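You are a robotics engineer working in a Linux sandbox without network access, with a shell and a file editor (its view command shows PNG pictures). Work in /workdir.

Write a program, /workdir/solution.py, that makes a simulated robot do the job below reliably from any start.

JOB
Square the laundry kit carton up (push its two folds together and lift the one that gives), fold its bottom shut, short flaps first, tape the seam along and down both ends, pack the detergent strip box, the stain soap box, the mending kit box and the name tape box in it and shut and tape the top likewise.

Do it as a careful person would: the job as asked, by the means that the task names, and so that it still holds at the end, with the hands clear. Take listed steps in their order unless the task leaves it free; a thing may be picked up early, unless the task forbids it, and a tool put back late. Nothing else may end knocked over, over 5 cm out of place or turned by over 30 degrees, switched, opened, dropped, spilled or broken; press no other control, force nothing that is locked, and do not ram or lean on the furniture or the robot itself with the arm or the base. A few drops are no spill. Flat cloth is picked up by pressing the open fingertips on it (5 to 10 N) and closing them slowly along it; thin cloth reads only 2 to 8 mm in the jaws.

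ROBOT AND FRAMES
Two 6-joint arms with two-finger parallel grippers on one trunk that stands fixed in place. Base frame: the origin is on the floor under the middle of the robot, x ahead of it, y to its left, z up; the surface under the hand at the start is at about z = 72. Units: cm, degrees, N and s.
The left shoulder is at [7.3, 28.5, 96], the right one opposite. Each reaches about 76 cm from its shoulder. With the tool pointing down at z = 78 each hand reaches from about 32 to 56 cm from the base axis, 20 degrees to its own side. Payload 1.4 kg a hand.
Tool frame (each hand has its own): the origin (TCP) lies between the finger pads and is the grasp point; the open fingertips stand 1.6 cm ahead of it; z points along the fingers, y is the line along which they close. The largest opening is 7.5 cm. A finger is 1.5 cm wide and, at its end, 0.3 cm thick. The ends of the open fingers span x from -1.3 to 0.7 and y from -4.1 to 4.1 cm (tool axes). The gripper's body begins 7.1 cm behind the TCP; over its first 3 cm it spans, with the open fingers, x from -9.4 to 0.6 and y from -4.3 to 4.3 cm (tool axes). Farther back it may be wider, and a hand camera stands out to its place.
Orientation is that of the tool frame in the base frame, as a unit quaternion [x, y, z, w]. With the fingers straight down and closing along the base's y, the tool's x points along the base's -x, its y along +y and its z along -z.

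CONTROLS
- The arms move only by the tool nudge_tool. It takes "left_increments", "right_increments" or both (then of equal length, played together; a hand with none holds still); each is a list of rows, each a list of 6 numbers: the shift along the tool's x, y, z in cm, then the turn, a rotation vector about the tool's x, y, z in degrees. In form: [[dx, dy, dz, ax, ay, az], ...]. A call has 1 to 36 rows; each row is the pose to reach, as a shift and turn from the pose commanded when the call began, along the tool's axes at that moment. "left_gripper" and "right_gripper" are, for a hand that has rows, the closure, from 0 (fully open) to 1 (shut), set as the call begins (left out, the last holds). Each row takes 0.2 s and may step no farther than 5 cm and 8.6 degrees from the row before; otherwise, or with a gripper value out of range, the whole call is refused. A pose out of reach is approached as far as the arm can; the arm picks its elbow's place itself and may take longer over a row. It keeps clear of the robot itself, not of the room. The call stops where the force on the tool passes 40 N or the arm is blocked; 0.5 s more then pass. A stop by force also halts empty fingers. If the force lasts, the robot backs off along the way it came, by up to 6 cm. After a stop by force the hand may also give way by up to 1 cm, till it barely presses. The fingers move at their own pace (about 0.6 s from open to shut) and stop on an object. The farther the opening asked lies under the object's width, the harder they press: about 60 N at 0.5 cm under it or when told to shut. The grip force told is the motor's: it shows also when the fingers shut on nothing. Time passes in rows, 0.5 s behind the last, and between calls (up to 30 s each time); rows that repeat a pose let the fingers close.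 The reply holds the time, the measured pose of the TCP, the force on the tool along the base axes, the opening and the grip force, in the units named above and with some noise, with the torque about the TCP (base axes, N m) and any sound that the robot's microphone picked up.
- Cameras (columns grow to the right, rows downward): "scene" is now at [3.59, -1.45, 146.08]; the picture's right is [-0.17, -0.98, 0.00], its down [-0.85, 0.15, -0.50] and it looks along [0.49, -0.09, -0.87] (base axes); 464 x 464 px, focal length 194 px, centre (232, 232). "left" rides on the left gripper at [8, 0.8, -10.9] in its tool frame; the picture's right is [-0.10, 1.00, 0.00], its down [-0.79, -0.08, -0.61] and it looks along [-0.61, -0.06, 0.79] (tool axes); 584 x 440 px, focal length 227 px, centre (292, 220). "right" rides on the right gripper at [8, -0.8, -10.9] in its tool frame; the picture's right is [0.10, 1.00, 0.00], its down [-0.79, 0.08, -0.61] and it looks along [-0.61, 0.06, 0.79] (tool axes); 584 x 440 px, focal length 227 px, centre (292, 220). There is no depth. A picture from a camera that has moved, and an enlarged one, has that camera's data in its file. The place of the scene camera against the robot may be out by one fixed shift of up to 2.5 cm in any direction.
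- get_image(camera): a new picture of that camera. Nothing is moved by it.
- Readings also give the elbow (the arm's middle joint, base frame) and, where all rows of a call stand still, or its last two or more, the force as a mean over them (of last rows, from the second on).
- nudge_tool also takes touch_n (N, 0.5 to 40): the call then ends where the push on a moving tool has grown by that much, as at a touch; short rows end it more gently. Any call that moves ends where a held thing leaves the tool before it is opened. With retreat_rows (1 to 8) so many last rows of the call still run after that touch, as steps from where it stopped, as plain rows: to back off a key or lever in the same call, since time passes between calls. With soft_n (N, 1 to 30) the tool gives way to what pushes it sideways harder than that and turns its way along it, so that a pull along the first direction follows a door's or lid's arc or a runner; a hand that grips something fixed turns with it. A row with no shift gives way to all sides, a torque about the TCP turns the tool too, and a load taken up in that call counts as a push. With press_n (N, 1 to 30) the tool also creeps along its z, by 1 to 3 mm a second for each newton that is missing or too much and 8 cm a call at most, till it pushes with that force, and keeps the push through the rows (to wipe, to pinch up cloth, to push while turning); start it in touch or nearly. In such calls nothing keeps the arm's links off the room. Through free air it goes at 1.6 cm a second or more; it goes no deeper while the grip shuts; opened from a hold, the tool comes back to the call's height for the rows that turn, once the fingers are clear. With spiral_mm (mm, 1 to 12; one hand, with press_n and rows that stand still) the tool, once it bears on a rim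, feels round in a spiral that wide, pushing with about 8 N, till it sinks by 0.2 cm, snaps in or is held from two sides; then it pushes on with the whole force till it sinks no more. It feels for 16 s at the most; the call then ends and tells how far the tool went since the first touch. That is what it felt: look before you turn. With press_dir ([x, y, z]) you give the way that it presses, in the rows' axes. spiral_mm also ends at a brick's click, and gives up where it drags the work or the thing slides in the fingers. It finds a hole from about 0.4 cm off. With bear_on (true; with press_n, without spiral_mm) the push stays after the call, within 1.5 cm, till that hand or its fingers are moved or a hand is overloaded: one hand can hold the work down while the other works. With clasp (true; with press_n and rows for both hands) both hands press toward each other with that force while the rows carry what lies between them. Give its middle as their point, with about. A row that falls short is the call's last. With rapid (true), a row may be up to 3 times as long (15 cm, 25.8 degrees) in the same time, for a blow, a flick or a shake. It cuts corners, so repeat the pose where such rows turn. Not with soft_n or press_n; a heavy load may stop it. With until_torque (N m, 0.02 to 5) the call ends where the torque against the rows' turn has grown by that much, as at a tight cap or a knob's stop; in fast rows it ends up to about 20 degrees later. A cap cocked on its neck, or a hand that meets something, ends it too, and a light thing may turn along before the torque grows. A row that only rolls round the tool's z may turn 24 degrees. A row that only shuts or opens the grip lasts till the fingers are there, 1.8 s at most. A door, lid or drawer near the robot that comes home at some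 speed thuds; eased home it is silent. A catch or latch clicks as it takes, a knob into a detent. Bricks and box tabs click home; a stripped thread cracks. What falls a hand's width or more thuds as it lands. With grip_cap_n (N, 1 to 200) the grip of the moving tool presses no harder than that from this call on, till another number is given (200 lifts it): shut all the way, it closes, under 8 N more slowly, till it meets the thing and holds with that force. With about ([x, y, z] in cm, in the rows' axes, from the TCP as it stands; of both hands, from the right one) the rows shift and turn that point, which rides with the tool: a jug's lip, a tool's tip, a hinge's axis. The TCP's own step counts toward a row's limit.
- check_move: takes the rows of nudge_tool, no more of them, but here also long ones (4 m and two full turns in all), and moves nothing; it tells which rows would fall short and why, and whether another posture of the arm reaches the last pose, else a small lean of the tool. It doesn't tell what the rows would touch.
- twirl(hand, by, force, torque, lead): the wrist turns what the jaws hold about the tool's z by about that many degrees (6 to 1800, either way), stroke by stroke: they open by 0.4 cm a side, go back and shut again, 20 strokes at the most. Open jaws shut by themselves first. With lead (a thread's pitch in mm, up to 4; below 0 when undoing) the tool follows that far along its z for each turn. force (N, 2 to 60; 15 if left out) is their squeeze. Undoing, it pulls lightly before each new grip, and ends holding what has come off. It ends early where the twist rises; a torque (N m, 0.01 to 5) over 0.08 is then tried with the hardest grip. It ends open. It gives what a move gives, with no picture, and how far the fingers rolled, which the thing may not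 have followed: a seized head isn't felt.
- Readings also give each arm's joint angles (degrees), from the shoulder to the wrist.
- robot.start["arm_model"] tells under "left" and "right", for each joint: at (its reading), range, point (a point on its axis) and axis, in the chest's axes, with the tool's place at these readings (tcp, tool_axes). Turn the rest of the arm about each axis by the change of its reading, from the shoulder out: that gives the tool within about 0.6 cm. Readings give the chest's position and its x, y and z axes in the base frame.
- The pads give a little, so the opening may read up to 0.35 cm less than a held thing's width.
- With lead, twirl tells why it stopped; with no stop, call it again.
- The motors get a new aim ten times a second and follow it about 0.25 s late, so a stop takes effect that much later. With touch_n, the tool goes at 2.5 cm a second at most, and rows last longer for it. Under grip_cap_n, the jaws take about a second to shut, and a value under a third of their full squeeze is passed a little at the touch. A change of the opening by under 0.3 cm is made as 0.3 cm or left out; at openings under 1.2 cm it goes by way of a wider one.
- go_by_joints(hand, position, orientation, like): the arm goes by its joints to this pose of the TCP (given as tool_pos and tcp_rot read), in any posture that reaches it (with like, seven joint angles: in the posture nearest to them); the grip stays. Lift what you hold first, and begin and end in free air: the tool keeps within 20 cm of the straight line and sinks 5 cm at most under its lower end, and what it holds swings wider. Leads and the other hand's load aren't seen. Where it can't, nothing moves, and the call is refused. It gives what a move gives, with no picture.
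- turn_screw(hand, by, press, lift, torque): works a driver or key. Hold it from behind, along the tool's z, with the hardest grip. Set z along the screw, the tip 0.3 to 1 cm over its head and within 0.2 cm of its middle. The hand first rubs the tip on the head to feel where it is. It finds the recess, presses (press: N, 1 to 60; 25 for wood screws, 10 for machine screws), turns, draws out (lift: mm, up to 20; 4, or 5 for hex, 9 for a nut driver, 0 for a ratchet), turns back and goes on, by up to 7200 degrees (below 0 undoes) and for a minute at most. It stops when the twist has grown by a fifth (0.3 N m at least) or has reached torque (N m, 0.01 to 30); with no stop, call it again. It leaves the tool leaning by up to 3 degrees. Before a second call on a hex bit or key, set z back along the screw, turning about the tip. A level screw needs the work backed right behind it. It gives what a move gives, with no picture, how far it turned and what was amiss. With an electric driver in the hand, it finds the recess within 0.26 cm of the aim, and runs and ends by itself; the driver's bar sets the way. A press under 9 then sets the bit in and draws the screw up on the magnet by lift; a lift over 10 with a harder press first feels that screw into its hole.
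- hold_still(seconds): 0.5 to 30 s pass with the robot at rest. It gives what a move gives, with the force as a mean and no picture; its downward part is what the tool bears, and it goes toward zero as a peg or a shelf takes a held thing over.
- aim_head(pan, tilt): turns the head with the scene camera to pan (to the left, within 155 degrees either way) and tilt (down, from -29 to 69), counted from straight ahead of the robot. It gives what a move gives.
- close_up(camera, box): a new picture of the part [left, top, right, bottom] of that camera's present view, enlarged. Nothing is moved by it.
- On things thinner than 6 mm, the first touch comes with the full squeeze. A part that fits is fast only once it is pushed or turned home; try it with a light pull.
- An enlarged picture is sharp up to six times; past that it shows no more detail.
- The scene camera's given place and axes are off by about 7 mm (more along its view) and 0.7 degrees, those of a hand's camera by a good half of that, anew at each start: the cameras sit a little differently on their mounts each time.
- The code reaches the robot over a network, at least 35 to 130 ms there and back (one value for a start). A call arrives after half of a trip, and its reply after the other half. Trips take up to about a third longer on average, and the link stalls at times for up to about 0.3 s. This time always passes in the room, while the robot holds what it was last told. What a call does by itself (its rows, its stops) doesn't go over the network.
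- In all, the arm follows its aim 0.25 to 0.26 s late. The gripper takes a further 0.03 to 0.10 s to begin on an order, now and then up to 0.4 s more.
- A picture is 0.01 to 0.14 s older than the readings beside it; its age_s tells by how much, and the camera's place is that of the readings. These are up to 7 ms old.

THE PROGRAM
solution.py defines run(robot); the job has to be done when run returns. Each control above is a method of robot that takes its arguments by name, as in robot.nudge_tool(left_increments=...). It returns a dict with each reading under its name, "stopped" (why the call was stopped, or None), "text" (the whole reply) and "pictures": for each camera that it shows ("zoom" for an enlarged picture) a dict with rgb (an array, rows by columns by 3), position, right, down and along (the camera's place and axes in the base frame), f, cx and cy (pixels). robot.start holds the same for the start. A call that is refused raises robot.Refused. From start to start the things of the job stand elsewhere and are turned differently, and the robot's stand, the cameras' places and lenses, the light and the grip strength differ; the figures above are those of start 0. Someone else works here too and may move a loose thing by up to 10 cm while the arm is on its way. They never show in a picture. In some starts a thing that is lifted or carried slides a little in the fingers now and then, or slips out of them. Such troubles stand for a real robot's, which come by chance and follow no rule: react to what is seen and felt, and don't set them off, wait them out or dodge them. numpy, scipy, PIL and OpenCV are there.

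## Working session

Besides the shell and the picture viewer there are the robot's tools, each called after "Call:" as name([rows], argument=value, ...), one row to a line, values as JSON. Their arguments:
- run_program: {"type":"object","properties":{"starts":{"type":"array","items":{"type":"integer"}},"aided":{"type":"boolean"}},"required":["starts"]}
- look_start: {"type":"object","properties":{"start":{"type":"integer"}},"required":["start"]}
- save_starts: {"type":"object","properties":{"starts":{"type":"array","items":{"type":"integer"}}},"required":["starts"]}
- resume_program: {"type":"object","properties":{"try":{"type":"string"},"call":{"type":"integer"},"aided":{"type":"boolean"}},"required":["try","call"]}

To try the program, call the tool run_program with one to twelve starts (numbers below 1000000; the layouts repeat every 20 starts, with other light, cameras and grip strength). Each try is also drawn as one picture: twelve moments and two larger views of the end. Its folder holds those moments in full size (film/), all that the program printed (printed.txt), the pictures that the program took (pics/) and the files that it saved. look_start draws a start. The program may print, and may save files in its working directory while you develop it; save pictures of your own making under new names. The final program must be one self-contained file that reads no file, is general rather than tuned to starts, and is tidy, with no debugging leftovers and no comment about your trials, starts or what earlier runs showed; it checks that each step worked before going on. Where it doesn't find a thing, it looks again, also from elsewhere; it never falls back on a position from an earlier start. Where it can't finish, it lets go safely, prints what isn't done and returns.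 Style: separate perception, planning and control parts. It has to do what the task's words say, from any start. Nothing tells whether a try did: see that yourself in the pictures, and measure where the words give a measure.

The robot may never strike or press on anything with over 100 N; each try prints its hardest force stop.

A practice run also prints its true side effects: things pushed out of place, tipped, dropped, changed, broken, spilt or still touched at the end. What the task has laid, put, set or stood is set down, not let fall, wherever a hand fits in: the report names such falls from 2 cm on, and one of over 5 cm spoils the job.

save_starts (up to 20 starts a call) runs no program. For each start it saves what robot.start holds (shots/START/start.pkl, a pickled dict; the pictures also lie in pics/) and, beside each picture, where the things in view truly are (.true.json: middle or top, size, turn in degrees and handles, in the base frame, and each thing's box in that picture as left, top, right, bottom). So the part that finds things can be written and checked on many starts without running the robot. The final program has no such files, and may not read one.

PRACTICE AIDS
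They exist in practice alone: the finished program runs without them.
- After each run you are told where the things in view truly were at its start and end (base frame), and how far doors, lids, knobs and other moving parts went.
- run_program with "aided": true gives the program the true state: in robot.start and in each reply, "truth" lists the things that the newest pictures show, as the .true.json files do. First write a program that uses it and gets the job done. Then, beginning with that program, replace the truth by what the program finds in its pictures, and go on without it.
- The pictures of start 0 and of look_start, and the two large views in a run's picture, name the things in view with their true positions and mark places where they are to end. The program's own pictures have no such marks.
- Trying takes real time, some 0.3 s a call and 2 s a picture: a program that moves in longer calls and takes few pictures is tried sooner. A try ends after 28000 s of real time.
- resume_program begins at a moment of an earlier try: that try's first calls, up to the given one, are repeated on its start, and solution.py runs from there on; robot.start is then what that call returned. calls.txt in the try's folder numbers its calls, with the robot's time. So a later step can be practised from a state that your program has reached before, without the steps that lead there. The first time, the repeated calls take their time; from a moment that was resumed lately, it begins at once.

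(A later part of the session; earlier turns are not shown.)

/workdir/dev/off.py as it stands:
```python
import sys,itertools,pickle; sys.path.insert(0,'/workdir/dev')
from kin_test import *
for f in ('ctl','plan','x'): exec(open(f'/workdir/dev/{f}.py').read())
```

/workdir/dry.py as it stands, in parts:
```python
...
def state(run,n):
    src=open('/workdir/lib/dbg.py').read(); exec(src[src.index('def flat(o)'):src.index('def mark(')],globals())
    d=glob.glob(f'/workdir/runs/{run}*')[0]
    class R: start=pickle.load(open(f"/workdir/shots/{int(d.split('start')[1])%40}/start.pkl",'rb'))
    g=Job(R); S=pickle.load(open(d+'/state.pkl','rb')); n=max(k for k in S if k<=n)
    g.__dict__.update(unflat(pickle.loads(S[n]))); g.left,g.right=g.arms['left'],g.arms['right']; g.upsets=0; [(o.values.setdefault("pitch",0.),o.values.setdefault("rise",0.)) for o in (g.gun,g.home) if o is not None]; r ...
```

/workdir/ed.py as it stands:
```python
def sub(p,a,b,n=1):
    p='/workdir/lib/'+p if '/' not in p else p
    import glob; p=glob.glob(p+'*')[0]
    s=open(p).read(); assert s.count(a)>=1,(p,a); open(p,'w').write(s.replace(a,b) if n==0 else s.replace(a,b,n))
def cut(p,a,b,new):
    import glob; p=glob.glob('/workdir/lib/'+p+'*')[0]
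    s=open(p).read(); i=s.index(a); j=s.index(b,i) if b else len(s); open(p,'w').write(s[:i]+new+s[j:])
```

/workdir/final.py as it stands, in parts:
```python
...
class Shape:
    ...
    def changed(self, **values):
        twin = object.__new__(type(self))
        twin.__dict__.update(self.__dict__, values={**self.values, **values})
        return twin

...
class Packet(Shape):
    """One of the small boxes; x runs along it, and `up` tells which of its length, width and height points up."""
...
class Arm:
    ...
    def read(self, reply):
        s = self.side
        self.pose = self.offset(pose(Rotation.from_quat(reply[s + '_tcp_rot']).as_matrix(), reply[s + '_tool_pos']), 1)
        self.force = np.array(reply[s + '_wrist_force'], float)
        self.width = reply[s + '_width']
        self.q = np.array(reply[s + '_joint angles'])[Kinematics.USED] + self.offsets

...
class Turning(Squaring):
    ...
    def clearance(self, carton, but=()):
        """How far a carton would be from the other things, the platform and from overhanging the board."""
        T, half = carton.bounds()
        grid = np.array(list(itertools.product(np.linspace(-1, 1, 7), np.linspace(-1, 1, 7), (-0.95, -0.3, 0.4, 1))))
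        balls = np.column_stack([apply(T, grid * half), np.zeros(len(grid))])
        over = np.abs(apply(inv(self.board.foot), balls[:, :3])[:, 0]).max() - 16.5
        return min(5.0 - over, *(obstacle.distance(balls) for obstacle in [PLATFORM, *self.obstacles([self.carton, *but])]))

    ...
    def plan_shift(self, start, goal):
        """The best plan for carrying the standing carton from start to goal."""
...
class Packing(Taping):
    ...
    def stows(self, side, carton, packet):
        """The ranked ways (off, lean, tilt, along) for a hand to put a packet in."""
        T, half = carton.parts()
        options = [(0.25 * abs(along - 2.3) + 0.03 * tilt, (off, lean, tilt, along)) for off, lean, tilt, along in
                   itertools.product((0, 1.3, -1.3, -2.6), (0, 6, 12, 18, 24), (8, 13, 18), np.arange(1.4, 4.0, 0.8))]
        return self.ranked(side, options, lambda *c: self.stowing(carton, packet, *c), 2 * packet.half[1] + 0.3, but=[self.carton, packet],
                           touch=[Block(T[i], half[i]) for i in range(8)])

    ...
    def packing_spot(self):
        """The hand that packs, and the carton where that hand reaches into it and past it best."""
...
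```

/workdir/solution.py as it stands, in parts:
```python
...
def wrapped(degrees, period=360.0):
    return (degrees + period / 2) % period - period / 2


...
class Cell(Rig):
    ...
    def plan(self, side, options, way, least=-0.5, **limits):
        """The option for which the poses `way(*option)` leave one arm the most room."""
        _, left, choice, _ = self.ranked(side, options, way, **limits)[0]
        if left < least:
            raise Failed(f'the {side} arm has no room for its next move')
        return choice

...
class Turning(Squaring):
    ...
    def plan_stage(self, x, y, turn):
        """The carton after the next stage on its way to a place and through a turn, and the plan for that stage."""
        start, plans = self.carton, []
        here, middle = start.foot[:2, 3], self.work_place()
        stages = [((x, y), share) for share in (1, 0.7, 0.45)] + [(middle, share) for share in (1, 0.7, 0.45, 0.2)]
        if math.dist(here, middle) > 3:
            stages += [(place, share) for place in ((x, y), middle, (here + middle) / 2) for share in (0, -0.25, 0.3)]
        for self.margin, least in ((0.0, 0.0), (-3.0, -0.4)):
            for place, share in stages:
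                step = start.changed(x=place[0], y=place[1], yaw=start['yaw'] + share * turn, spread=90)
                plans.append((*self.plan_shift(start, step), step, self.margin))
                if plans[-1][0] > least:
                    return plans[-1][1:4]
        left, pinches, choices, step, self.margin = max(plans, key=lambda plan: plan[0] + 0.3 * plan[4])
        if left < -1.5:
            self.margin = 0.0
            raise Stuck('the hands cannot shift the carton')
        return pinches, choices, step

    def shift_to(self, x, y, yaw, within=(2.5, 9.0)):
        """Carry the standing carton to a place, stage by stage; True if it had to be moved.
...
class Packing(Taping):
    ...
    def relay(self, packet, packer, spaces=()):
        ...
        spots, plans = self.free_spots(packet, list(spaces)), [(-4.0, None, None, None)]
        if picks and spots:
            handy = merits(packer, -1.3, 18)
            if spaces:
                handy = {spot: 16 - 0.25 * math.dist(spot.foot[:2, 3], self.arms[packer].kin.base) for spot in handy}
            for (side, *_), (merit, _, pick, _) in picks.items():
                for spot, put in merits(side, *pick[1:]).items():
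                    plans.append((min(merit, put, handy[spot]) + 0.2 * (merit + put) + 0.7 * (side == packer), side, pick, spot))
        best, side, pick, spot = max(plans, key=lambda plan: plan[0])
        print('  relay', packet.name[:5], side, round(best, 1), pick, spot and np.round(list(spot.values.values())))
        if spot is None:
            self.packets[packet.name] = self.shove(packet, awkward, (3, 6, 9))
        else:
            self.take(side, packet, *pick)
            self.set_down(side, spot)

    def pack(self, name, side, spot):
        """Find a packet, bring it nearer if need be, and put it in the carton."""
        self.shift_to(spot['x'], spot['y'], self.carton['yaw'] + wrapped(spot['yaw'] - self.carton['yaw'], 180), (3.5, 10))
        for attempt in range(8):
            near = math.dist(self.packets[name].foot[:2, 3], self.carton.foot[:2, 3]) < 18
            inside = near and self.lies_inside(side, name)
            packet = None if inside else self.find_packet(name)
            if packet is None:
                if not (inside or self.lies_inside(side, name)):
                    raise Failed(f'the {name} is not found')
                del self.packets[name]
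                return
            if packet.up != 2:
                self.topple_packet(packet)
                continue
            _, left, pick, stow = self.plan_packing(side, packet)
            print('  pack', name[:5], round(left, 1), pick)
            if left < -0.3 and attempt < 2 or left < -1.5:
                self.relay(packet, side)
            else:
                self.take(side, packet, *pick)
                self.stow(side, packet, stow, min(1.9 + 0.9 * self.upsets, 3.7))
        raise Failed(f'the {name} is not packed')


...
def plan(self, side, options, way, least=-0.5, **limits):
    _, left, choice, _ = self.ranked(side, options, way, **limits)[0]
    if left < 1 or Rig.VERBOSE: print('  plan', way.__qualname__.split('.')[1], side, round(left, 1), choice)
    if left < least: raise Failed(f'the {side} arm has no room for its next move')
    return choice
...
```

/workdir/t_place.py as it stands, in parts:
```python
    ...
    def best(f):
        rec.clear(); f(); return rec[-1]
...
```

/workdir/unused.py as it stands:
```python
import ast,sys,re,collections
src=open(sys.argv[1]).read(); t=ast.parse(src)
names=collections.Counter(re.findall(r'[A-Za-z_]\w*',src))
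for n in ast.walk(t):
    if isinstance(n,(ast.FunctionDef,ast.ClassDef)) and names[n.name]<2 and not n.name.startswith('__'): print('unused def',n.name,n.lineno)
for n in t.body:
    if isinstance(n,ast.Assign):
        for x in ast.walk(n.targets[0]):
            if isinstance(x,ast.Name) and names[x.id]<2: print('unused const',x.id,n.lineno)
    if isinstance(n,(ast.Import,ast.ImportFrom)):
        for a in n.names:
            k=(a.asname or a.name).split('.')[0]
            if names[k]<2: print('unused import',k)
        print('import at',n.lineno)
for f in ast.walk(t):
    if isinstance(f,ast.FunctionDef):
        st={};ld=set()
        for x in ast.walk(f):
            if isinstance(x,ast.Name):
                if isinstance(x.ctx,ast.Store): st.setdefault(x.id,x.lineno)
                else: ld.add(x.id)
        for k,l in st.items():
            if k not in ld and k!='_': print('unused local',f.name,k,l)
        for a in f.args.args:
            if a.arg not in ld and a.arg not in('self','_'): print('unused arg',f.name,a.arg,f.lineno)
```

```bash
cd /workdir && cat > t6.py <<'E'
exec(open('dry.py').read())
import time
g=state('148_start20',930); g.margin=0
print(g.carton.values, {n:(round(p['x']),round(p['y']),round(p['yaw'])) for n,p in g.packets.items()}, g.gun.values, g.board.values)
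side,spot=g.packing_spot(); print(side,spot.values)
c=g.carton
for x,y,yaw in ((spot['x'],spot['y'],spot['yaw']),(31,-21.5,-44),(32,-22,-44),(30,-20,-44),(33,-24,-44),(31,-25,-44),(29,-22,-44)):
  for m in (0.0,-3.0):
    g.margin=m; t=time.time()
    step=c.changed(x=x,y=y,yaw=yaw,spread=90)
    print('shift',x,y,m,round(g.plan_shift(c,step)[0],1),round(time.time()-t,1))
g.margin=0
for x,y,yaw in ((c['x'],c['y'],c['yaw']),(31,-21.5,-44),(spot['x'],spot['y'],spot['yaw']),(34,-17,0),(34,-17,15),(34,-17,25)):
    s=c.changed(x=x,y=y,yaw=yaw)
    print(x,y,yaw,[(sd,[round(g.stows(sd,s,Packet(0,0,0,n))[0][1],1) for n in Packet.KINDS]) for sd in g.arms], round(g.clearance(s),1))
E
timeout 200 python3 t6.py 2>&1 | grep -v "pair" | cut -c1-400
```

```text
{'x': np.float64(33.97130592914146), 'y': np.float64(-16.633388590676777), 'yaw': np.float64(-405.08376869872063), 'spread': 90, 'short+': np.float64(-29.097364692841406), 'long+': np.float64(-18.746111406202886), 'short-': np.float64(-28.769051031331887), 'long-': np.float64(-19.621032824282313), 'foot short+': 90, 'foot long+': 90, 'foot short-': 90, 'foot long-': 90} {'stain soap box': (59, -8,
right {'x': np.float64(28.19979790029793), 'y': np.float64(-25.85197653288959), 'yaw': np.float64(-43.051796739991524), 'spread': 90, 'short+': -28, 'long+': -15, 'short-': -28, 'long-': -15, 'foot short+': 90, 'foot long+': 90, 'foot short-': 90, 'foot long-': 90}
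shift 28.19979790029793 -25.85197653288959 0.0 -99.0 0.4
shift 28.19979790029793 -25.85197653288959 -3.0 -99.0 0.4
shift 31 -21.5 0.0 -99.0 0.4
shift 31 -21.5 -3.0 -99.0 0.4
shift 32 -22 0.0 -99.0 0.4
shift 32 -22 -3.0 -99.0 0.4
shift 30 -20 0.0 -99.0 0.4
shift 30 -20 -3.0 -99.0 0.4
shift 33 -24 0.0 -99.0 0.4
shift 33 -24 -3.0 -99.0 0.4
shift 31 -25 0.0 -99.0 0.4
shift 31 -25 -3.0 -99.0 0.4
shift 29 -22 0.0 -99.0 0.4
shift 29 -22 -3.0 -99.0 0.4
33.97130592914146 -16.633388590676777 -405.08376869872063 [('left', [np.float64(0.2), np.float64(0.2), np.float64(-0.0), np.float64(1.4)]), ('right', [np.float64(2.3), np.float64(1.6), np.float64(3.6), np.float64(3.2)])] 0.4
31 -21.5 -44 [('left', [np.float64(-0.7), np.float64(0.1), np.float64(-0.6), np.float64(0.0)]), ('right', [np.float64(2.3), np.float64(1.6), np.float64(3.6), np.float64(3.5)])] -0.4
28.19979790029793 -25.85197653288959 -43.051796739991524 [('left', [np.float64(-99.0), np.float64(-1.1), np.float64(-99.0), np.float64(-0.4)]), ('right', [np.float64(2.3), np.float64(1.6), np.float64(3.6), np.float64(3.6)])] -0.4
34 -17 0 [('left', [np.float64(-99.0), np.float64(1.5), np.float64(-99.0), np.float64(2.9)]), ('right', [np.float64(2.3), np.float64(2.4), np.float64(3.6), np.float64(3.8)])] -0.5
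34 -17 15 [('left', [np.float64(-99.0), np.float64(1.2), np.float64(-99.0), np.float64(2.0)]), ('right', [np.float64(2.3), np.float64(2.4), np.float64(3.6), np.float64(3.8)])] 1.2
34 -17 25 [('left', [np.float64(-99.0), np.float64(-0.7), np.float64(-99.0), np.float64(0.2)]), ('right', [np.float64(2.3), np.float64(2.4), np.float64(3.6), np.float64(3.8)])] 0.4
```

```bash
cd /workdir && cp -r lib lib_bak24 && cat > e1.py <<'E'
from ed import *
sub('h_', """        for self.margin, least in ((0.0, 0.0), (-3.0, -0.4)):
            for place, share in stages:""", """        stages = [(place, share) for place, share in stages if math.dist(place, here) > 1.5 or abs(share * turn) > 4]
        for self.margin, least in ((0.0, 0.0), (-3.0, -0.4)):
            for place, share in stages:""")
sub('k_', """        self.shift_to(spot['x'], spot['y'], self.carton['yaw'] + wrapped(spot['yaw'] - self.carton['yaw'], 180), (3.5, 10))
""", """        with contextlib.suppress(Stuck):  # a carton that cannot be shifted is packed where it stands
            self.shift_to(spot['x'], spot['y'], self.carton['yaw'] + wrapped(spot['yaw'] - self.carton['yaw'], 180), (3.5, 10))
""")
sub('k_', "best, side, pick, spot = max(plans, key=lambda plan: plan[0])", "_, side, pick, spot = max(plans, key=lambda plan: plan[0])")
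sub('k_', "side, round(best, 1), pick, spot and", "side, pick, spot and")
E
python3 e1.py && ./mkf solution.py && python3 -m py_compile solution.py && python3 unused.py solution.py && sed -n 92,137p lib/g_square.py && grep -n "def shove" -A48 solution.py | tail -n 26
```

```text
unused def run 2958
import at 5
import at 6
import at 7
import at 8
import at 9
import at 11
import at 12
import at 13
            steps = ((0, -1.3, top + 4), (0, -1.3, top), (0, behind + 1.6, top + 1.2), (0, behind + 1.6, top - depth),
                     *((s, behind, top - depth) for s in (0, 0.5, 1)), (0.9, behind, top + 4))
            return [tip_at(R, apply(moved(*push[:3], s * length).foot, point - normal * out + up * Z)) for s, out, up in steps]

        def wedging(push, *attitude):
            """The cost of a finger that leans over the thing, which would press it down rather than along."""
            return max(0.0, bulge(leant(*attitude), thing.foot[:3, :3] @ push[1], 1.6) - 2.3)

        pushes = [(*edge, length) for edge in edges for length in lengths]
        gains, best = [0.4 * (cost(thing) - cost(moved(*push))) for push in pushes], (-99, None, None)
        for gain, push in sorted(zip(gains, pushes), key=lambda pair: -pair[0]):
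            if gain < 0.12 or best[0] > gain + 1.3:
                break
            for side, arm in self.arms.items():
                azimuth = heading(apply(thing.foot, push[0])[:2] - arm.kin.base)
                options = variants([push], azimuth + np.array([0, 45, -45, 90, -90]), (10, 22, 34, 45, 55), (azimuth, azimuth - 45 * arm.way, 180))
                merit, left, choice, _ = self.ranked(side, [(price + wedging(*c), c) for price, c in options], way, but=[thing], touch=[body])[0]
                if left > -0.5:
                    best = max(best, (gain + min(left, 1.5) + 2 * min(left, 0) + 0.15 * (merit - left), side, choice, left), key=lambda plan: plan[0])
        _, side, choice = best[:3]
        if choice is None:
            raise Stuck(f'the {thing.name} cannot be pushed within reach')
        push = choice[0]
        print('  shove', thing.name[:5], side, round(best[3], 1), push[0].round(1), push[3], np.round(choice[1:]), round(cost(thing), 1), round(cost(moved(*push)), 1))
        self.stroke(side, thing, way(*choice))
        return moved(*push)

    def stroke(self, side, thing, way):
        """Feel for a flat thing's top, go down beside it and push it along."""
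        arm, (above, top, beside, low, *along, clear) = self.arms[side], way
        self.make_way(self.other(side).side, arm.kin.balls(arm.kin.solve(np.array(way))))
        self.go(side, above, 0.0)
        self.confirm(thing)
        self.servo(**{side: shifted(top, 1.8 * Z)}, tries=2, speed=6)
        self.move(**{side: shifted(arm.aim, -3.2 * Z)}, speed=2, touch_n=5)
        lag = arm.aim[:3, 3] - arm.pose[:3, 3] + np.clip(arm.tip[2] - apply(top, TIP)[2], -0.8, 0.8) * Z
        print('  stroke', lag.round(1), arm.force.round(), end=' ')
        self.move(**{side: [shifted(top, lag + 1.2 * Z), shifted(beside, lag)]}, speed=5)
        if self.move(**{side: shifted(low, lag)}, speed=2, touch_n=5):
            lag[2] = arm.aim[2, 3] - low[2, 3] + 0.15
        if self.move(**{side: [shifted(T, lag) for T in along]}, speed=3.5, hold=2):
            self.upsets += 1
        else:
            self.servo(**{side: shifted(along[-1], (arm.pose - along[-1])[2, 3] * Z)}, tries=2, within=0.6, limit=12, sideways=True, speed=3.5)
        print(round(lag[2], 1), (arm.tip - apply(along[-1], TIP)).round(1), arm.force.round())
        back = (clear - along[-1])[:3, 3]
2439-            if distance < 2.8 and angle < askew:
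2440-                return
2441-            if not moves:
2442-                self.find_gun()
2443-            left, hold, place = self.plan_toward(goal)
2444-            if left < -0.5:
2445-                self.margin = -3.5
2446-                left, hold, place = self.plan_toward(goal)
2447-            try:
2448-                if left < -0.5:
2449-                    self.topple_gun() if self.gun.on_edge else self.shove_gun()
2450-            except Stuck:
2451-                if left < -3.0:
2452-                    raise
2453-                left = 0.0
2454-            if left >= -0.5:
2455-                self.take_gun(*hold)
2456-                self.lay_gun(place)
2457-            self.margin = 0.0
2458-            self.find_gun()
2459-        raise Failed('the tape gun does not get to its place')
2460-
2461-
2462-class Taping(Handling):
2463-    """Working the tape gun with the right hand while the left one holds the flaps down."""
2464-    WORKING = pose(tool_down(180, -25), [-10, -2.6, 2.3])  # the hold to tape with
```

```bash
cd /workdir && cat > e1.py <<'E'
from ed import *
sub('g_', "0.15 * (merit - left), side, choice, left), key", "0.15 * (merit - left), side, choice), key")
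sub('g_', "_, side, choice = best[:3]", "_, side, choice = best")
sub('g_', "side, round(best[3], 1), push[0]", "side, push[0]")
E
python3 e1.py && ./mkf solution.py && python3 -m py_compile solution.py && cp solution.py sol_final_v1.py && diff <(cat lib/[a-m]_*.py) solution.py | grep -v "^[0-9]\|^---" | cut -c1-90 | grep -v "print(" ; python3 - <<'E'
import glob,re
lines=''.join(open(f).read() for f in sorted(glob.glob('/workdir/lib/[a-m]_*.py'))).splitlines()
drop = re.compile(r"\s*print\(('  |round\(lag\[2\]|self\.left\.force\.round)")
for i,l in enumerate(lines):
    if drop.match(l) and lines[i-1].rstrip().endswith(':'): print(lines[i-1],'|',lines[i+1])
E
```

```text
> """Square up a flat carton, fold and tape its bottom, pack four boxes in it, and fold an
> 
> The parts, in their order: geometry, models of the things, perception, planning, control
> """
> 
> 
> def run(robot):
>     Job(robot).work()
```

Call:
run_program(starts=[1001,1002,1003,1004,1005])

```text
start 1001: the program ran to its end; ended at 1603 s after 812 calls; force stops 0; side effects: none; picture: runs/149_start1001/film.png
truly, at the start (base frame, cm): laundry kit carton middle [29.7, -7.3, 73.1], turned -92.0 degrees; detergent strip box middle [41.5, 12.1, 74.3], turned -155.0 degrees; laundry kit carton inside top [25.2, -7.2, 80.7], turned -92.0 degrees; stain soap box middle [26.6, 25.6, 74.4], turned -90.0 degrees; mending kit box middle [29.8, 14.7, 74.0], turned -103.0 degrees; name tape box middle [19.8, 24.6, 74.1], turned 100.0 degrees; laundry kit carton left wall middle [29.8, -3.8, 73.7], turned to 2.0 degrees (shut 90.0, open 0.0); laundry kit carton left bottom flap middle [21.3, -3.6, 73.7], turned to 0.0 degrees (shut 90.0, open 0.0); laundry kit carton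 front bottom flap middle [20.8, -7.1, 73.1], turned to 0.0 degrees (shut 90.0, open 0.0); laundry kit carton left top flap middle [38.3, -4.1, 73.7], turned to 0.0 degrees (shut 90.0, open 0.0); black work board middle [30.4, -15.9, 72.4], turned -92.0 degrees; laundry kit carton front top flap middle [38.6, -7.6, 73.1], turned to 0.0 degrees (shut 90.0, open 0.0); laundry kit carton back wall middle [29.2, -22.3, 74.0], turned to 178.0 degrees (shut 90.0, open 0.0); laundry kit carton back bottom flap middle [20.3, -22.0, 74.0], turned to 0.0 degrees (shut 90.0, open 0.0); laundry kit carton back top flap middle [38.1, -22.6, 74.0], turned to 0.0 degrees (shut 90.0, open 0.0)
truly, at the end (base frame, cm): laundry kit carton middle [26.9, -13.1, 78.1], turned 122.0 degrees; laundry kit carton front top flap middle [30.1, -11.1, 83.2], turned to 90.2 degrees (shut 90.0, open 0.0); laundry kit carton left top flap middle [37.4, -15.4, 82.1], turned to 100.0 degrees (shut 90.0, open 0.0); laundry kit carton back top flap middle [36.8, -7.1, 83.2], turned to 90.3 degrees (shut 90.0, open 0.0); laundry kit carton left wall middle [39.3, -18.6, 78.1], turned to 90.3 degrees (shut 90.0, open 0.0); laundry kit carton right top flap middle [29.6, -2.9, 82.8], turned to 90.0 degrees (shut 90.0, open 0.0); black work board middle [30.5, -15.9, 72.4], turned -92.0 degrees; laundry kit carton right wall middle [27.6, 0.4, 78.1], turned to 90.3 degrees (shut 90.0, open 0.0); laundry kit carton back wall middle [40.0, -5.1, 78.1], turned to 89.7 degrees (shut 90.0, open 0.0); red tape gun middle [29.6, -48.7, 75.8], turned -3.0 degrees; carton leaflet middle [65.2, -17.9, 85.3], turned -86.0 degrees
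truly, parts that move: laundry kit carton left wall turns from 90 (shut) to 0 (open) degrees: 2 at the start, 2 to 134.7 on the way, 90.3 at the end; laundry kit carton left bottom flap turns from 90 (shut) to 0 (open) degrees: 0 at the start, 0 to 162.3 on the way, 95.4 at the end; laundry kit carton front bottom flap turns from 90 (shut) to 0 (open) degrees: 0 at the start, -33 to 90.9 on the way, 90 at the end; laundry kit carton left top flap turns from 90 (shut) to 0 (open) degrees: 0 at the start, -54.9 to 164.8 on the way, 100 at the end; laundry kit carton front top flap turns from 90 (shut) to 0 (open) degrees: 0 at the start, -38 to 91 on the way, 90.2 at the end; laundry kit carton back wall turns from 90 (shut) to 0 (open) degrees: 178 at the start, 45.3 to 178 on the way, 89.7 at the end; laundry kit carton back bottom flap turns from 90 (shut) to 0 (open) degrees: 0 at the start, -41.4 to 90.9 on the way, 90 at the end; laundry kit carton back top flap turns from 90 (shut) to 0 (open) degrees: 0 at the start, -39.4 to 90.3 on the way, 90.3 at the end

start 1002: the program ran to its end; ended at 1653 s after 818 calls; force stops 1, the hardest at 46 N; side effects: none; picture: runs/149_start1002/film.png
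truly, at the start (base frame, cm): laundry kit carton middle [34.8, -2.1, 73.1], turned -90.0 degrees; detergent strip box middle [54.9, 22.7, 74.1], turned 0.0 degrees; laundry kit carton inside top [30.4, -2.0, 80.7], turned -90.0 degrees; stain soap box middle [39.9, 16.8, 74.4], turned -84.0 degrees; mending kit box middle [31.0, 20.4, 74.0], turned -87.0 degrees; name tape box middle [33.1, 32.0, 74.1], turned -91.0 degrees; laundry kit carton left wall middle [34.8, 1.4, 73.7], turned to 2.0 degrees (shut 90.0, open 0.0); black work board middle [35.7, -10.6, 72.4], turned -90.0 degrees; laundry kit carton front bottom flap middle [25.9, -2.0, 73.1], turned to 0.0 degrees (shut 90.0, open 0.0); laundry kit carton left bottom flap middle [26.3, 1.5, 73.7], turned to 0.0 degrees (shut 90.0, open 0.0); laundry kit carton back wall middle [34.7, -17.1, 74.0], turned to 178.0 degrees (shut 90.0, open 0.0); laundry kit carton back bottom flap middle [25.8, -17.0, 74.0], turned to 0.0 degrees (shut 90.0, open 0.0); laundry kit carton front top flap middle [43.7, -2.2, 73.1], turned to 0.0 degrees (shut 90.0, open 0.0); laundry kit carton left top flap middle [43.3, 1.4, 73.7], turned to 0.0 degrees (shut 90.0, open 0.0); laundry kit carton back top flap middle [43.6, -17.1, 74.0], turned to 0.0 degrees (shut 90.0, open 0.0); carton leaflet middle [66.4, -10.9, 85.3], turned -84.0 degrees
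truly, at the end (base frame, cm): laundry kit carton middle [29.2, -13.0, 78.1], turned 126.0 degrees; laundry kit carton right top flap middle [31.2, -2.7, 82.8], turned to 90.0 degrees (shut 90.0, open 0.0); laundry kit carton right wall middle [29.1, 0.4, 78.1], turned to 91.5 degrees (shut 90.0, open 0.0); red tape gun middle [36.2, -43.8, 75.8], turned -20.0 degrees; laundry kit carton back top flap middle [38.9, -6.6, 83.2], turned to 90.3 degrees (shut 90.0, open 0.0); laundry kit carton front top flap middle [32.3, -10.7, 83.2], turned to 90.2 degrees (shut 90.0, open 0.0); laundry kit carton left top flap middle [40.0, -14.6, 82.3], turned to 97.0 degrees (shut 90.0, open 0.0); laundry kit carton left wall middle [42.1, -17.7, 78.1], turned to 91.5 degrees (shut 90.0, open 0.0); laundry kit carton back wall middle [42.0, -4.4, 78.1], turned to 88.5 degrees (shut 90.0, open 0.0); black work board middle [35.8, -10.7, 72.4], turned -90.0 degrees; carton leaflet middle [66.4, -10.9, 85.3], turned -84.0 degrees
truly, parts that move: laundry kit carton left wall turns from 90 (shut) to 0 (open) degrees: 2 at the start, 2 to 134.6 on the way, 91.5 at the end; laundry kit carton front bottom flap turns from 90 (shut) to 0 (open) degrees: 0 at the start, -39.6 to 90.6 on the way, 90 at the end; laundry kit carton left bottom flap turns from 90 (shut) to 0 (open) degrees: 0 at the start, 0 to 164.6 on the way, 96.5 at the end; laundry kit carton back wall turns from 90 (shut) to 0 (open) degrees: 178 at the start, 45.4 to 178 on the way, 88.5 at the end; laundry kit carton back bottom flap turns from 90 (shut) to 0 (open) degrees: 0 at the start, -38.1 to 90.7 on the way, 90 at the end; laundry kit carton front top flap turns from 90 (shut) to 0 (open) degrees: 0 at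 the start, -42.3 to 91.4 on the way, 90.2 at the end; laundry kit carton left top flap turns from 90 (shut) to 0 (open) degrees: 0 at the start, -61 to 160.6 on the way, 97 at the end; laundry kit carton back top flap turns from 90 (shut) to 0 (open) degrees: 0 at the start, -38.5 to 90.4 on the way, 90.3 at the end
the tape gun has slipped out of the fingers; trying again

start 1003: the program ran to its end; ended at 1568 s after 809 calls; force stops 0; side effects: none; picture: runs/149_start1003/film.png
truly, at the start (base frame, cm): laundry kit carton middle [38.3, -7.0, 73.1], turned -90.0 degrees; detergent strip box middle [53.9, 16.2, 74.3], turned 46.0 degrees; laundry kit carton inside top [33.8, -6.9, 80.7], turned -90.0 degrees; stain soap box middle [42.5, 17.5, 74.4], turned -93.0 degrees; mending kit box middle [34.5, 15.6, 74.0], turned -87.0 degrees; name tape box middle [32.4, 25.0, 74.1], turned -21.0 degrees; laundry kit carton back wall middle [38.2, -22.0, 74.0], turned to 178.0 degrees (shut 90.0, open 0.0); black work board middle [39.2, -15.5, 72.4], turned -90.0 degrees; laundry kit carton back bottom flap middle [29.3, -21.9, 74.0], turned to 0.0 degrees (shut 90.0, open 0.0); laundry kit carton front bottom flap middle [29.4, -6.9, 73.1], turned to 0.0 degrees (shut 90.0, open 0.0); laundry kit carton back top flap middle [47.1, -22.0, 74.0], turned to 0.0 degrees (shut 90.0, open 0.0); laundry kit carton left wall middle [38.3, -3.5, 73.7], turned to 2.0 degrees (shut 90.0, open 0.0); laundry kit carton left bottom flap middle [29.8, -3.4, 73.7], turned to 0.0 degrees (shut 90.0, open 0.0); laundry kit carton front top flap middle [47.2, -7.0, 73.1], turned to 0.0 degrees (shut 90.0, open 0.0); laundry kit carton left top flap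 middle [46.8, -3.5, 73.7], turned to 0.0 degrees (shut 90.0, open 0.0); carton leaflet middle [70.5, -18.1, 85.3], turned -97.0 degrees
truly, at the end (base frame, cm): laundry kit carton middle [30.1, -12.4, 78.1], turned 123.0 degrees; laundry kit carton front top flap middle [33.3, -10.3, 83.2], turned to 90.3 degrees (shut 90.0, open 0.0); laundry kit carton left top flap middle [40.6, -14.4, 82.3], turned to 98.2 degrees (shut 90.0, open 0.0); laundry kit carton right top flap middle [32.6, -2.0, 82.8], turned to 90.0 degrees (shut 90.0, open 0.0); laundry kit carton left wall middle [42.6, -17.6, 78.1], turned to 89.6 degrees (shut 90.0, open 0.0); laundry kit carton back top flap middle [39.8, -6.1, 83.2], turned to 90.3 degrees (shut 90.0, open 0.0); laundry kit carton right wall middle [30.5, 1.2, 78.1], turned to 89.6 degrees (shut 90.0, open 0.0); black work board middle [39.3, -15.5, 72.4], turned -90.0 degrees; laundry kit carton back wall middle [43.0, -4.0, 78.1], turned to 90.4 degrees (shut 90.0, open 0.0); red tape gun middle [39.2, -48.5, 75.8], turned 0.0 degrees; carton leaflet middle [70.5, -18.1, 85.3], turned -97.0 degrees
truly, parts that move: laundry kit carton back wall turns from 90 (shut) to 0 (open) degrees: 178 at the start, 45.5 to 178 on the way, 90.4 at the end; laundry kit carton back bottom flap turns from 90 (shut) to 0 (open) degrees: 0 at the start, -38.9 to 90.9 on the way, 90 at the end; laundry kit carton front bottom flap turns from 90 (shut) to 0 (open) degrees: 0 at the start, -35.7 to 91 on the way, 90 at the end; laundry kit carton back top flap turns from 90 (shut) to 0 (open) degrees: 0 at the start, -39.4 to 90.3 on the way, 90.3 at the end; laundry kit carton left wall turns from 90 (shut) to 0 (open) degrees: 2 at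 the start, 2 to 134.5 on the way, 89.6 at the end; laundry kit carton left bottom flap turns from 90 (shut) to 0 (open) degrees: 0 at the start, 0 to 165.9 on the way, 97.6 at the end; laundry kit carton front top flap turns from 90 (shut) to 0 (open) degrees: 0 at the start, -40.2 to 91 on the way, 90.3 at the end; laundry kit carton left top flap turns from 90 (shut) to 0 (open) degrees: 0 at the start, -59.5 to 161.6 on the way, 98.2 at the end
the tape does not lie as it should; trying again

start 1004: the program ran to its end; ended at 2030 s after 960 calls; force stops 0; side effects: none; picture: runs/149_start1004/film.png
truly, at the start (base frame, cm): laundry kit carton middle [39.4, -11.1, 73.1], turned -88.0 degrees; detergent strip box middle [50.8, 8.8, 74.3], turned 100.0 degrees; laundry kit carton inside top [35.0, -11.3, 80.7], turned -88.0 degrees; stain soap box middle [48.2, 23.4, 74.4], turned -94.0 degrees; mending kit box middle [31.5, 13.5, 74.0], turned 153.0 degrees; name tape box middle [29.4, 22.9, 74.1], turned 175.0 degrees; laundry kit carton left bottom flap middle [30.8, -7.9, 73.7], turned to 0.0 degrees (shut 90.0, open 0.0); laundry kit carton front bottom flap middle [30.5, -11.5, 73.1], turned to 0.0 degrees (shut 90.0, open 0.0); laundry kit carton left wall middle [39.3, -7.6, 73.7], turned to 2.0 degrees (shut 90.0, open 0.0); laundry kit carton back bottom flap middle [31.2, -26.4, 74.0], turned to 0.0 degrees (shut 90.0, open 0.0); black work board middle [40.8, -19.5, 72.4], turned -88.0 degrees; laundry kit carton back wall middle [40.1, -26.1, 74.0], turned to 178.0 degrees (shut 90.0, open 0.0); laundry kit carton left top flap middle [47.8, -7.2, 73.7], turned to 0.0 degrees (shut 90.0, open 0.0); laundry kit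 carton front top flap middle [48.3, -10.7, 73.1], turned to 0.0 degrees (shut 90.0, open 0.0); laundry kit carton back top flap middle [48.9, -25.7, 74.0], turned to 0.0 degrees (shut 90.0, open 0.0)
truly, at the end (base frame, cm): laundry kit carton middle [30.4, -16.5, 78.1], turned 115.0 degrees; laundry kit carton front top flap middle [33.9, -14.9, 83.2], turned to 90.3 degrees (shut 90.0, open 0.0); laundry kit carton right top flap middle [34.2, -6.2, 82.8], turned to 90.0 degrees (shut 90.0, open 0.0); laundry kit carton right wall middle [32.4, -2.8, 78.1], turned to 87.4 degrees (shut 90.0, open 0.0); laundry kit carton back top flap middle [40.6, -11.0, 83.2], turned to 90.3 degrees (shut 90.0, open 0.0); laundry kit carton left top flap middle [40.3, -19.7, 82.2], turned to 99.7 degrees (shut 90.0, open 0.0); laundry kit carton back wall middle [44.0, -9.3, 78.1], turned to 92.6 degrees (shut 90.0, open 0.0); laundry kit carton left wall middle [42.0, -23.0, 78.1], turned to 87.4 degrees (shut 90.0, open 0.0); black work board middle [40.8, -19.6, 72.4], turned -88.0 degrees
truly, parts that move: laundry kit carton left bottom flap turns from 90 (shut) to 0 (open) degrees: 0 at the start, 0 to 165.4 on the way, 96.4 at the end; laundry kit carton front bottom flap turns from 90 (shut) to 0 (open) degrees: 0 at the start, -34 to 90.6 on the way, 90 at the end; laundry kit carton left wall turns from 90 (shut) to 0 (open) degrees: 2 at the start, 2 to 134.7 on the way, 87.4 at the end; laundry kit carton back bottom flap turns from 90 (shut) to 0 (open) degrees: 0 at the start, -38.1 to 90.6 on the way, 90 at the end; laundry kit carton back wall turns from 90 (shut) to 0 (open) degrees: 178 at the start, 45.3 to 178 on the way, 92.6 at the end; laundry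 kit carton left top flap turns from 90 (shut) to 0 (open) degrees: 0 at the start, -55.1 to 165 on the way, 99.7 at the end; laundry kit carton front top flap turns from 90 (shut) to 0 (open) degrees: 0 at the start, -37.8 to 90.3 on the way, 90.3 at the end; laundry kit carton back top flap turns from 90 (shut) to 0 (open) degrees: 0 at the start, -38.8 to 90.3 on the way, 90.3 at the end
the carton has not turned over; trying again

start 1005: the program ran to its end; ended at 1919 s after 915 calls; force stops 0; side effects: none; picture: runs/149_start1005/film.png
truly, at the start (base frame, cm): laundry kit carton middle [39.3, -10.3, 73.1], turned -88.0 degrees; detergent strip box middle [53.3, 10.2, 74.3], turned -53.0 degrees; laundry kit carton inside top [34.9, -10.5, 80.7], turned -88.0 degrees; stain soap box middle [38.9, 24.1, 74.4], turned 49.0 degrees; mending kit box middle [34.5, 12.1, 74.0], turned -85.0 degrees; name tape box middle [27.0, 13.8, 74.1], turned -91.0 degrees; laundry kit carton back bottom flap middle [31.0, -25.6, 74.0], turned to 0.0 degrees (shut 90.0, open 0.0); laundry kit carton back wall middle [39.9, -25.3, 74.0], turned to 178.0 degrees (shut 90.0, open 0.0); black work board middle [40.6, -18.8, 72.4], turned -88.0 degrees; laundry kit carton front bottom flap middle [30.5, -10.6, 73.1], turned to 0.0 degrees (shut 90.0, open 0.0); laundry kit carton left bottom flap middle [30.7, -7.1, 73.7], turned to 0.0 degrees (shut 90.0, open 0.0); laundry kit carton left wall middle [39.2, -6.8, 73.7], turned to 2.0 degrees (shut 90.0, open 0.0); laundry kit carton back top flap middle [48.7, -25.0, 74.0], turned to 0.0 degrees (shut 90.0, open 0.0); laundry kit carton front top flap middle [48.2, -10.0, 73.1], turned to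 0.0 degrees (shut 90.0, open 0.0); laundry kit carton left top flap middle [47.7, -6.5, 73.7], turned to 0.0 degrees (shut 90.0, open 0.0); laundry kit carton right top flap middle [48.5, -28.5, 73.3], turned to -0.0 degrees (shut 90.0, open 0.0)
truly, at the end (base frame, cm): laundry kit carton middle [31.4, -12.8, 78.1], turned 115.0 degrees; laundry kit carton front top flap middle [34.9, -11.2, 83.2], turned to 90.3 degrees (shut 90.0, open 0.0); laundry kit carton right top flap middle [35.3, -2.5, 82.8], turned to 90.0 degrees (shut 90.0, open 0.0); laundry kit carton right wall middle [33.5, 0.9, 78.1], turned to 87.6 degrees (shut 90.0, open 0.0); laundry kit carton back top flap middle [41.6, -7.4, 83.2], turned to 90.3 degrees (shut 90.0, open 0.0); laundry kit carton left top flap middle [41.3, -16.1, 82.1], turned to 100.3 degrees (shut 90.0, open 0.0); laundry kit carton back wall middle [45.1, -5.7, 78.1], turned to 92.4 degrees (shut 90.0, open 0.0); laundry kit carton left wall middle [43.0, -19.4, 78.1], turned to 87.6 degrees (shut 90.0, open 0.0); black work board middle [40.7, -18.8, 72.4], turned -88.0 degrees; carton leaflet middle [71.2, -12.8, 85.3], turned -88.0 degrees
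truly, parts that move: laundry kit carton back bottom flap turns from 90 (shut) to 0 (open) degrees: 0 at the start, -38.9 to 90.6 on the way, 90 at the end; laundry kit carton back wall turns from 90 (shut) to 0 (open) degrees: 178 at the start, 45.2 to 178 on the way, 92.4 at the end; laundry kit carton front bottom flap turns from 90 (shut) to 0 (open) degrees: 0 at the start, -35.6 to 90.6 on the way, 90 at the end; laundry kit carton left bottom flap turns from 90 (shut) to 0 (open) degrees: 0 at the start, 0 to 164.9 on the way, 96.6 at the end; laundry kit carton left wall turns from 90 (shut) to 0 (open) degrees: 2 at the start, 2 to 134.8 on the way, 87.6 at the end; laundry kit carton back top flap turns from 90 (shut) to 0 (open) degrees: 0 at the start, -39.2 to 90.3 on the way, 90.3 at the end; laundry kit carton front top flap turns from 90 (shut) to 0 (open) degrees: 0 at the start, -37.1 to 90.5 on the way, 90.3 at the end; laundry kit carton left top flap turns from 90 (shut) to 0 (open) degrees: 0 at the start, -59.5 to 165 on the way, 100.3 at the end
the carton has not turned over; trying again
the carton has been moved; trying again
```

```bash
cd /workdir && ls runs/149_start1001 && ls runs/149_start1001/film && for s in 1001 1002 1003 1004 1005; do echo $s; cat runs/149_start$s/printed.txt | tail -n 5; ls runs/149_start$s/pics | wc -l; done
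```

```text
calls.txt
film
film.png
pics
printed.txt
solution.py
00_0s.png
01_55s.png
02_101s.png
03_157s.png
04_234s.png
05_366s.png
06_569s.png
07_789s.png
08_972s.png
09_1136s.png
10_1399s.png
11_1603s.png
1001
522
1002
the tape gun has slipped out of the fingers; trying again
498
1003
the tape does not lie as it should; trying again
496
1004
the carton has not turned over; trying again
582
1005
the carton has not turned over; trying again
the carton has been moved; trying again
564
```

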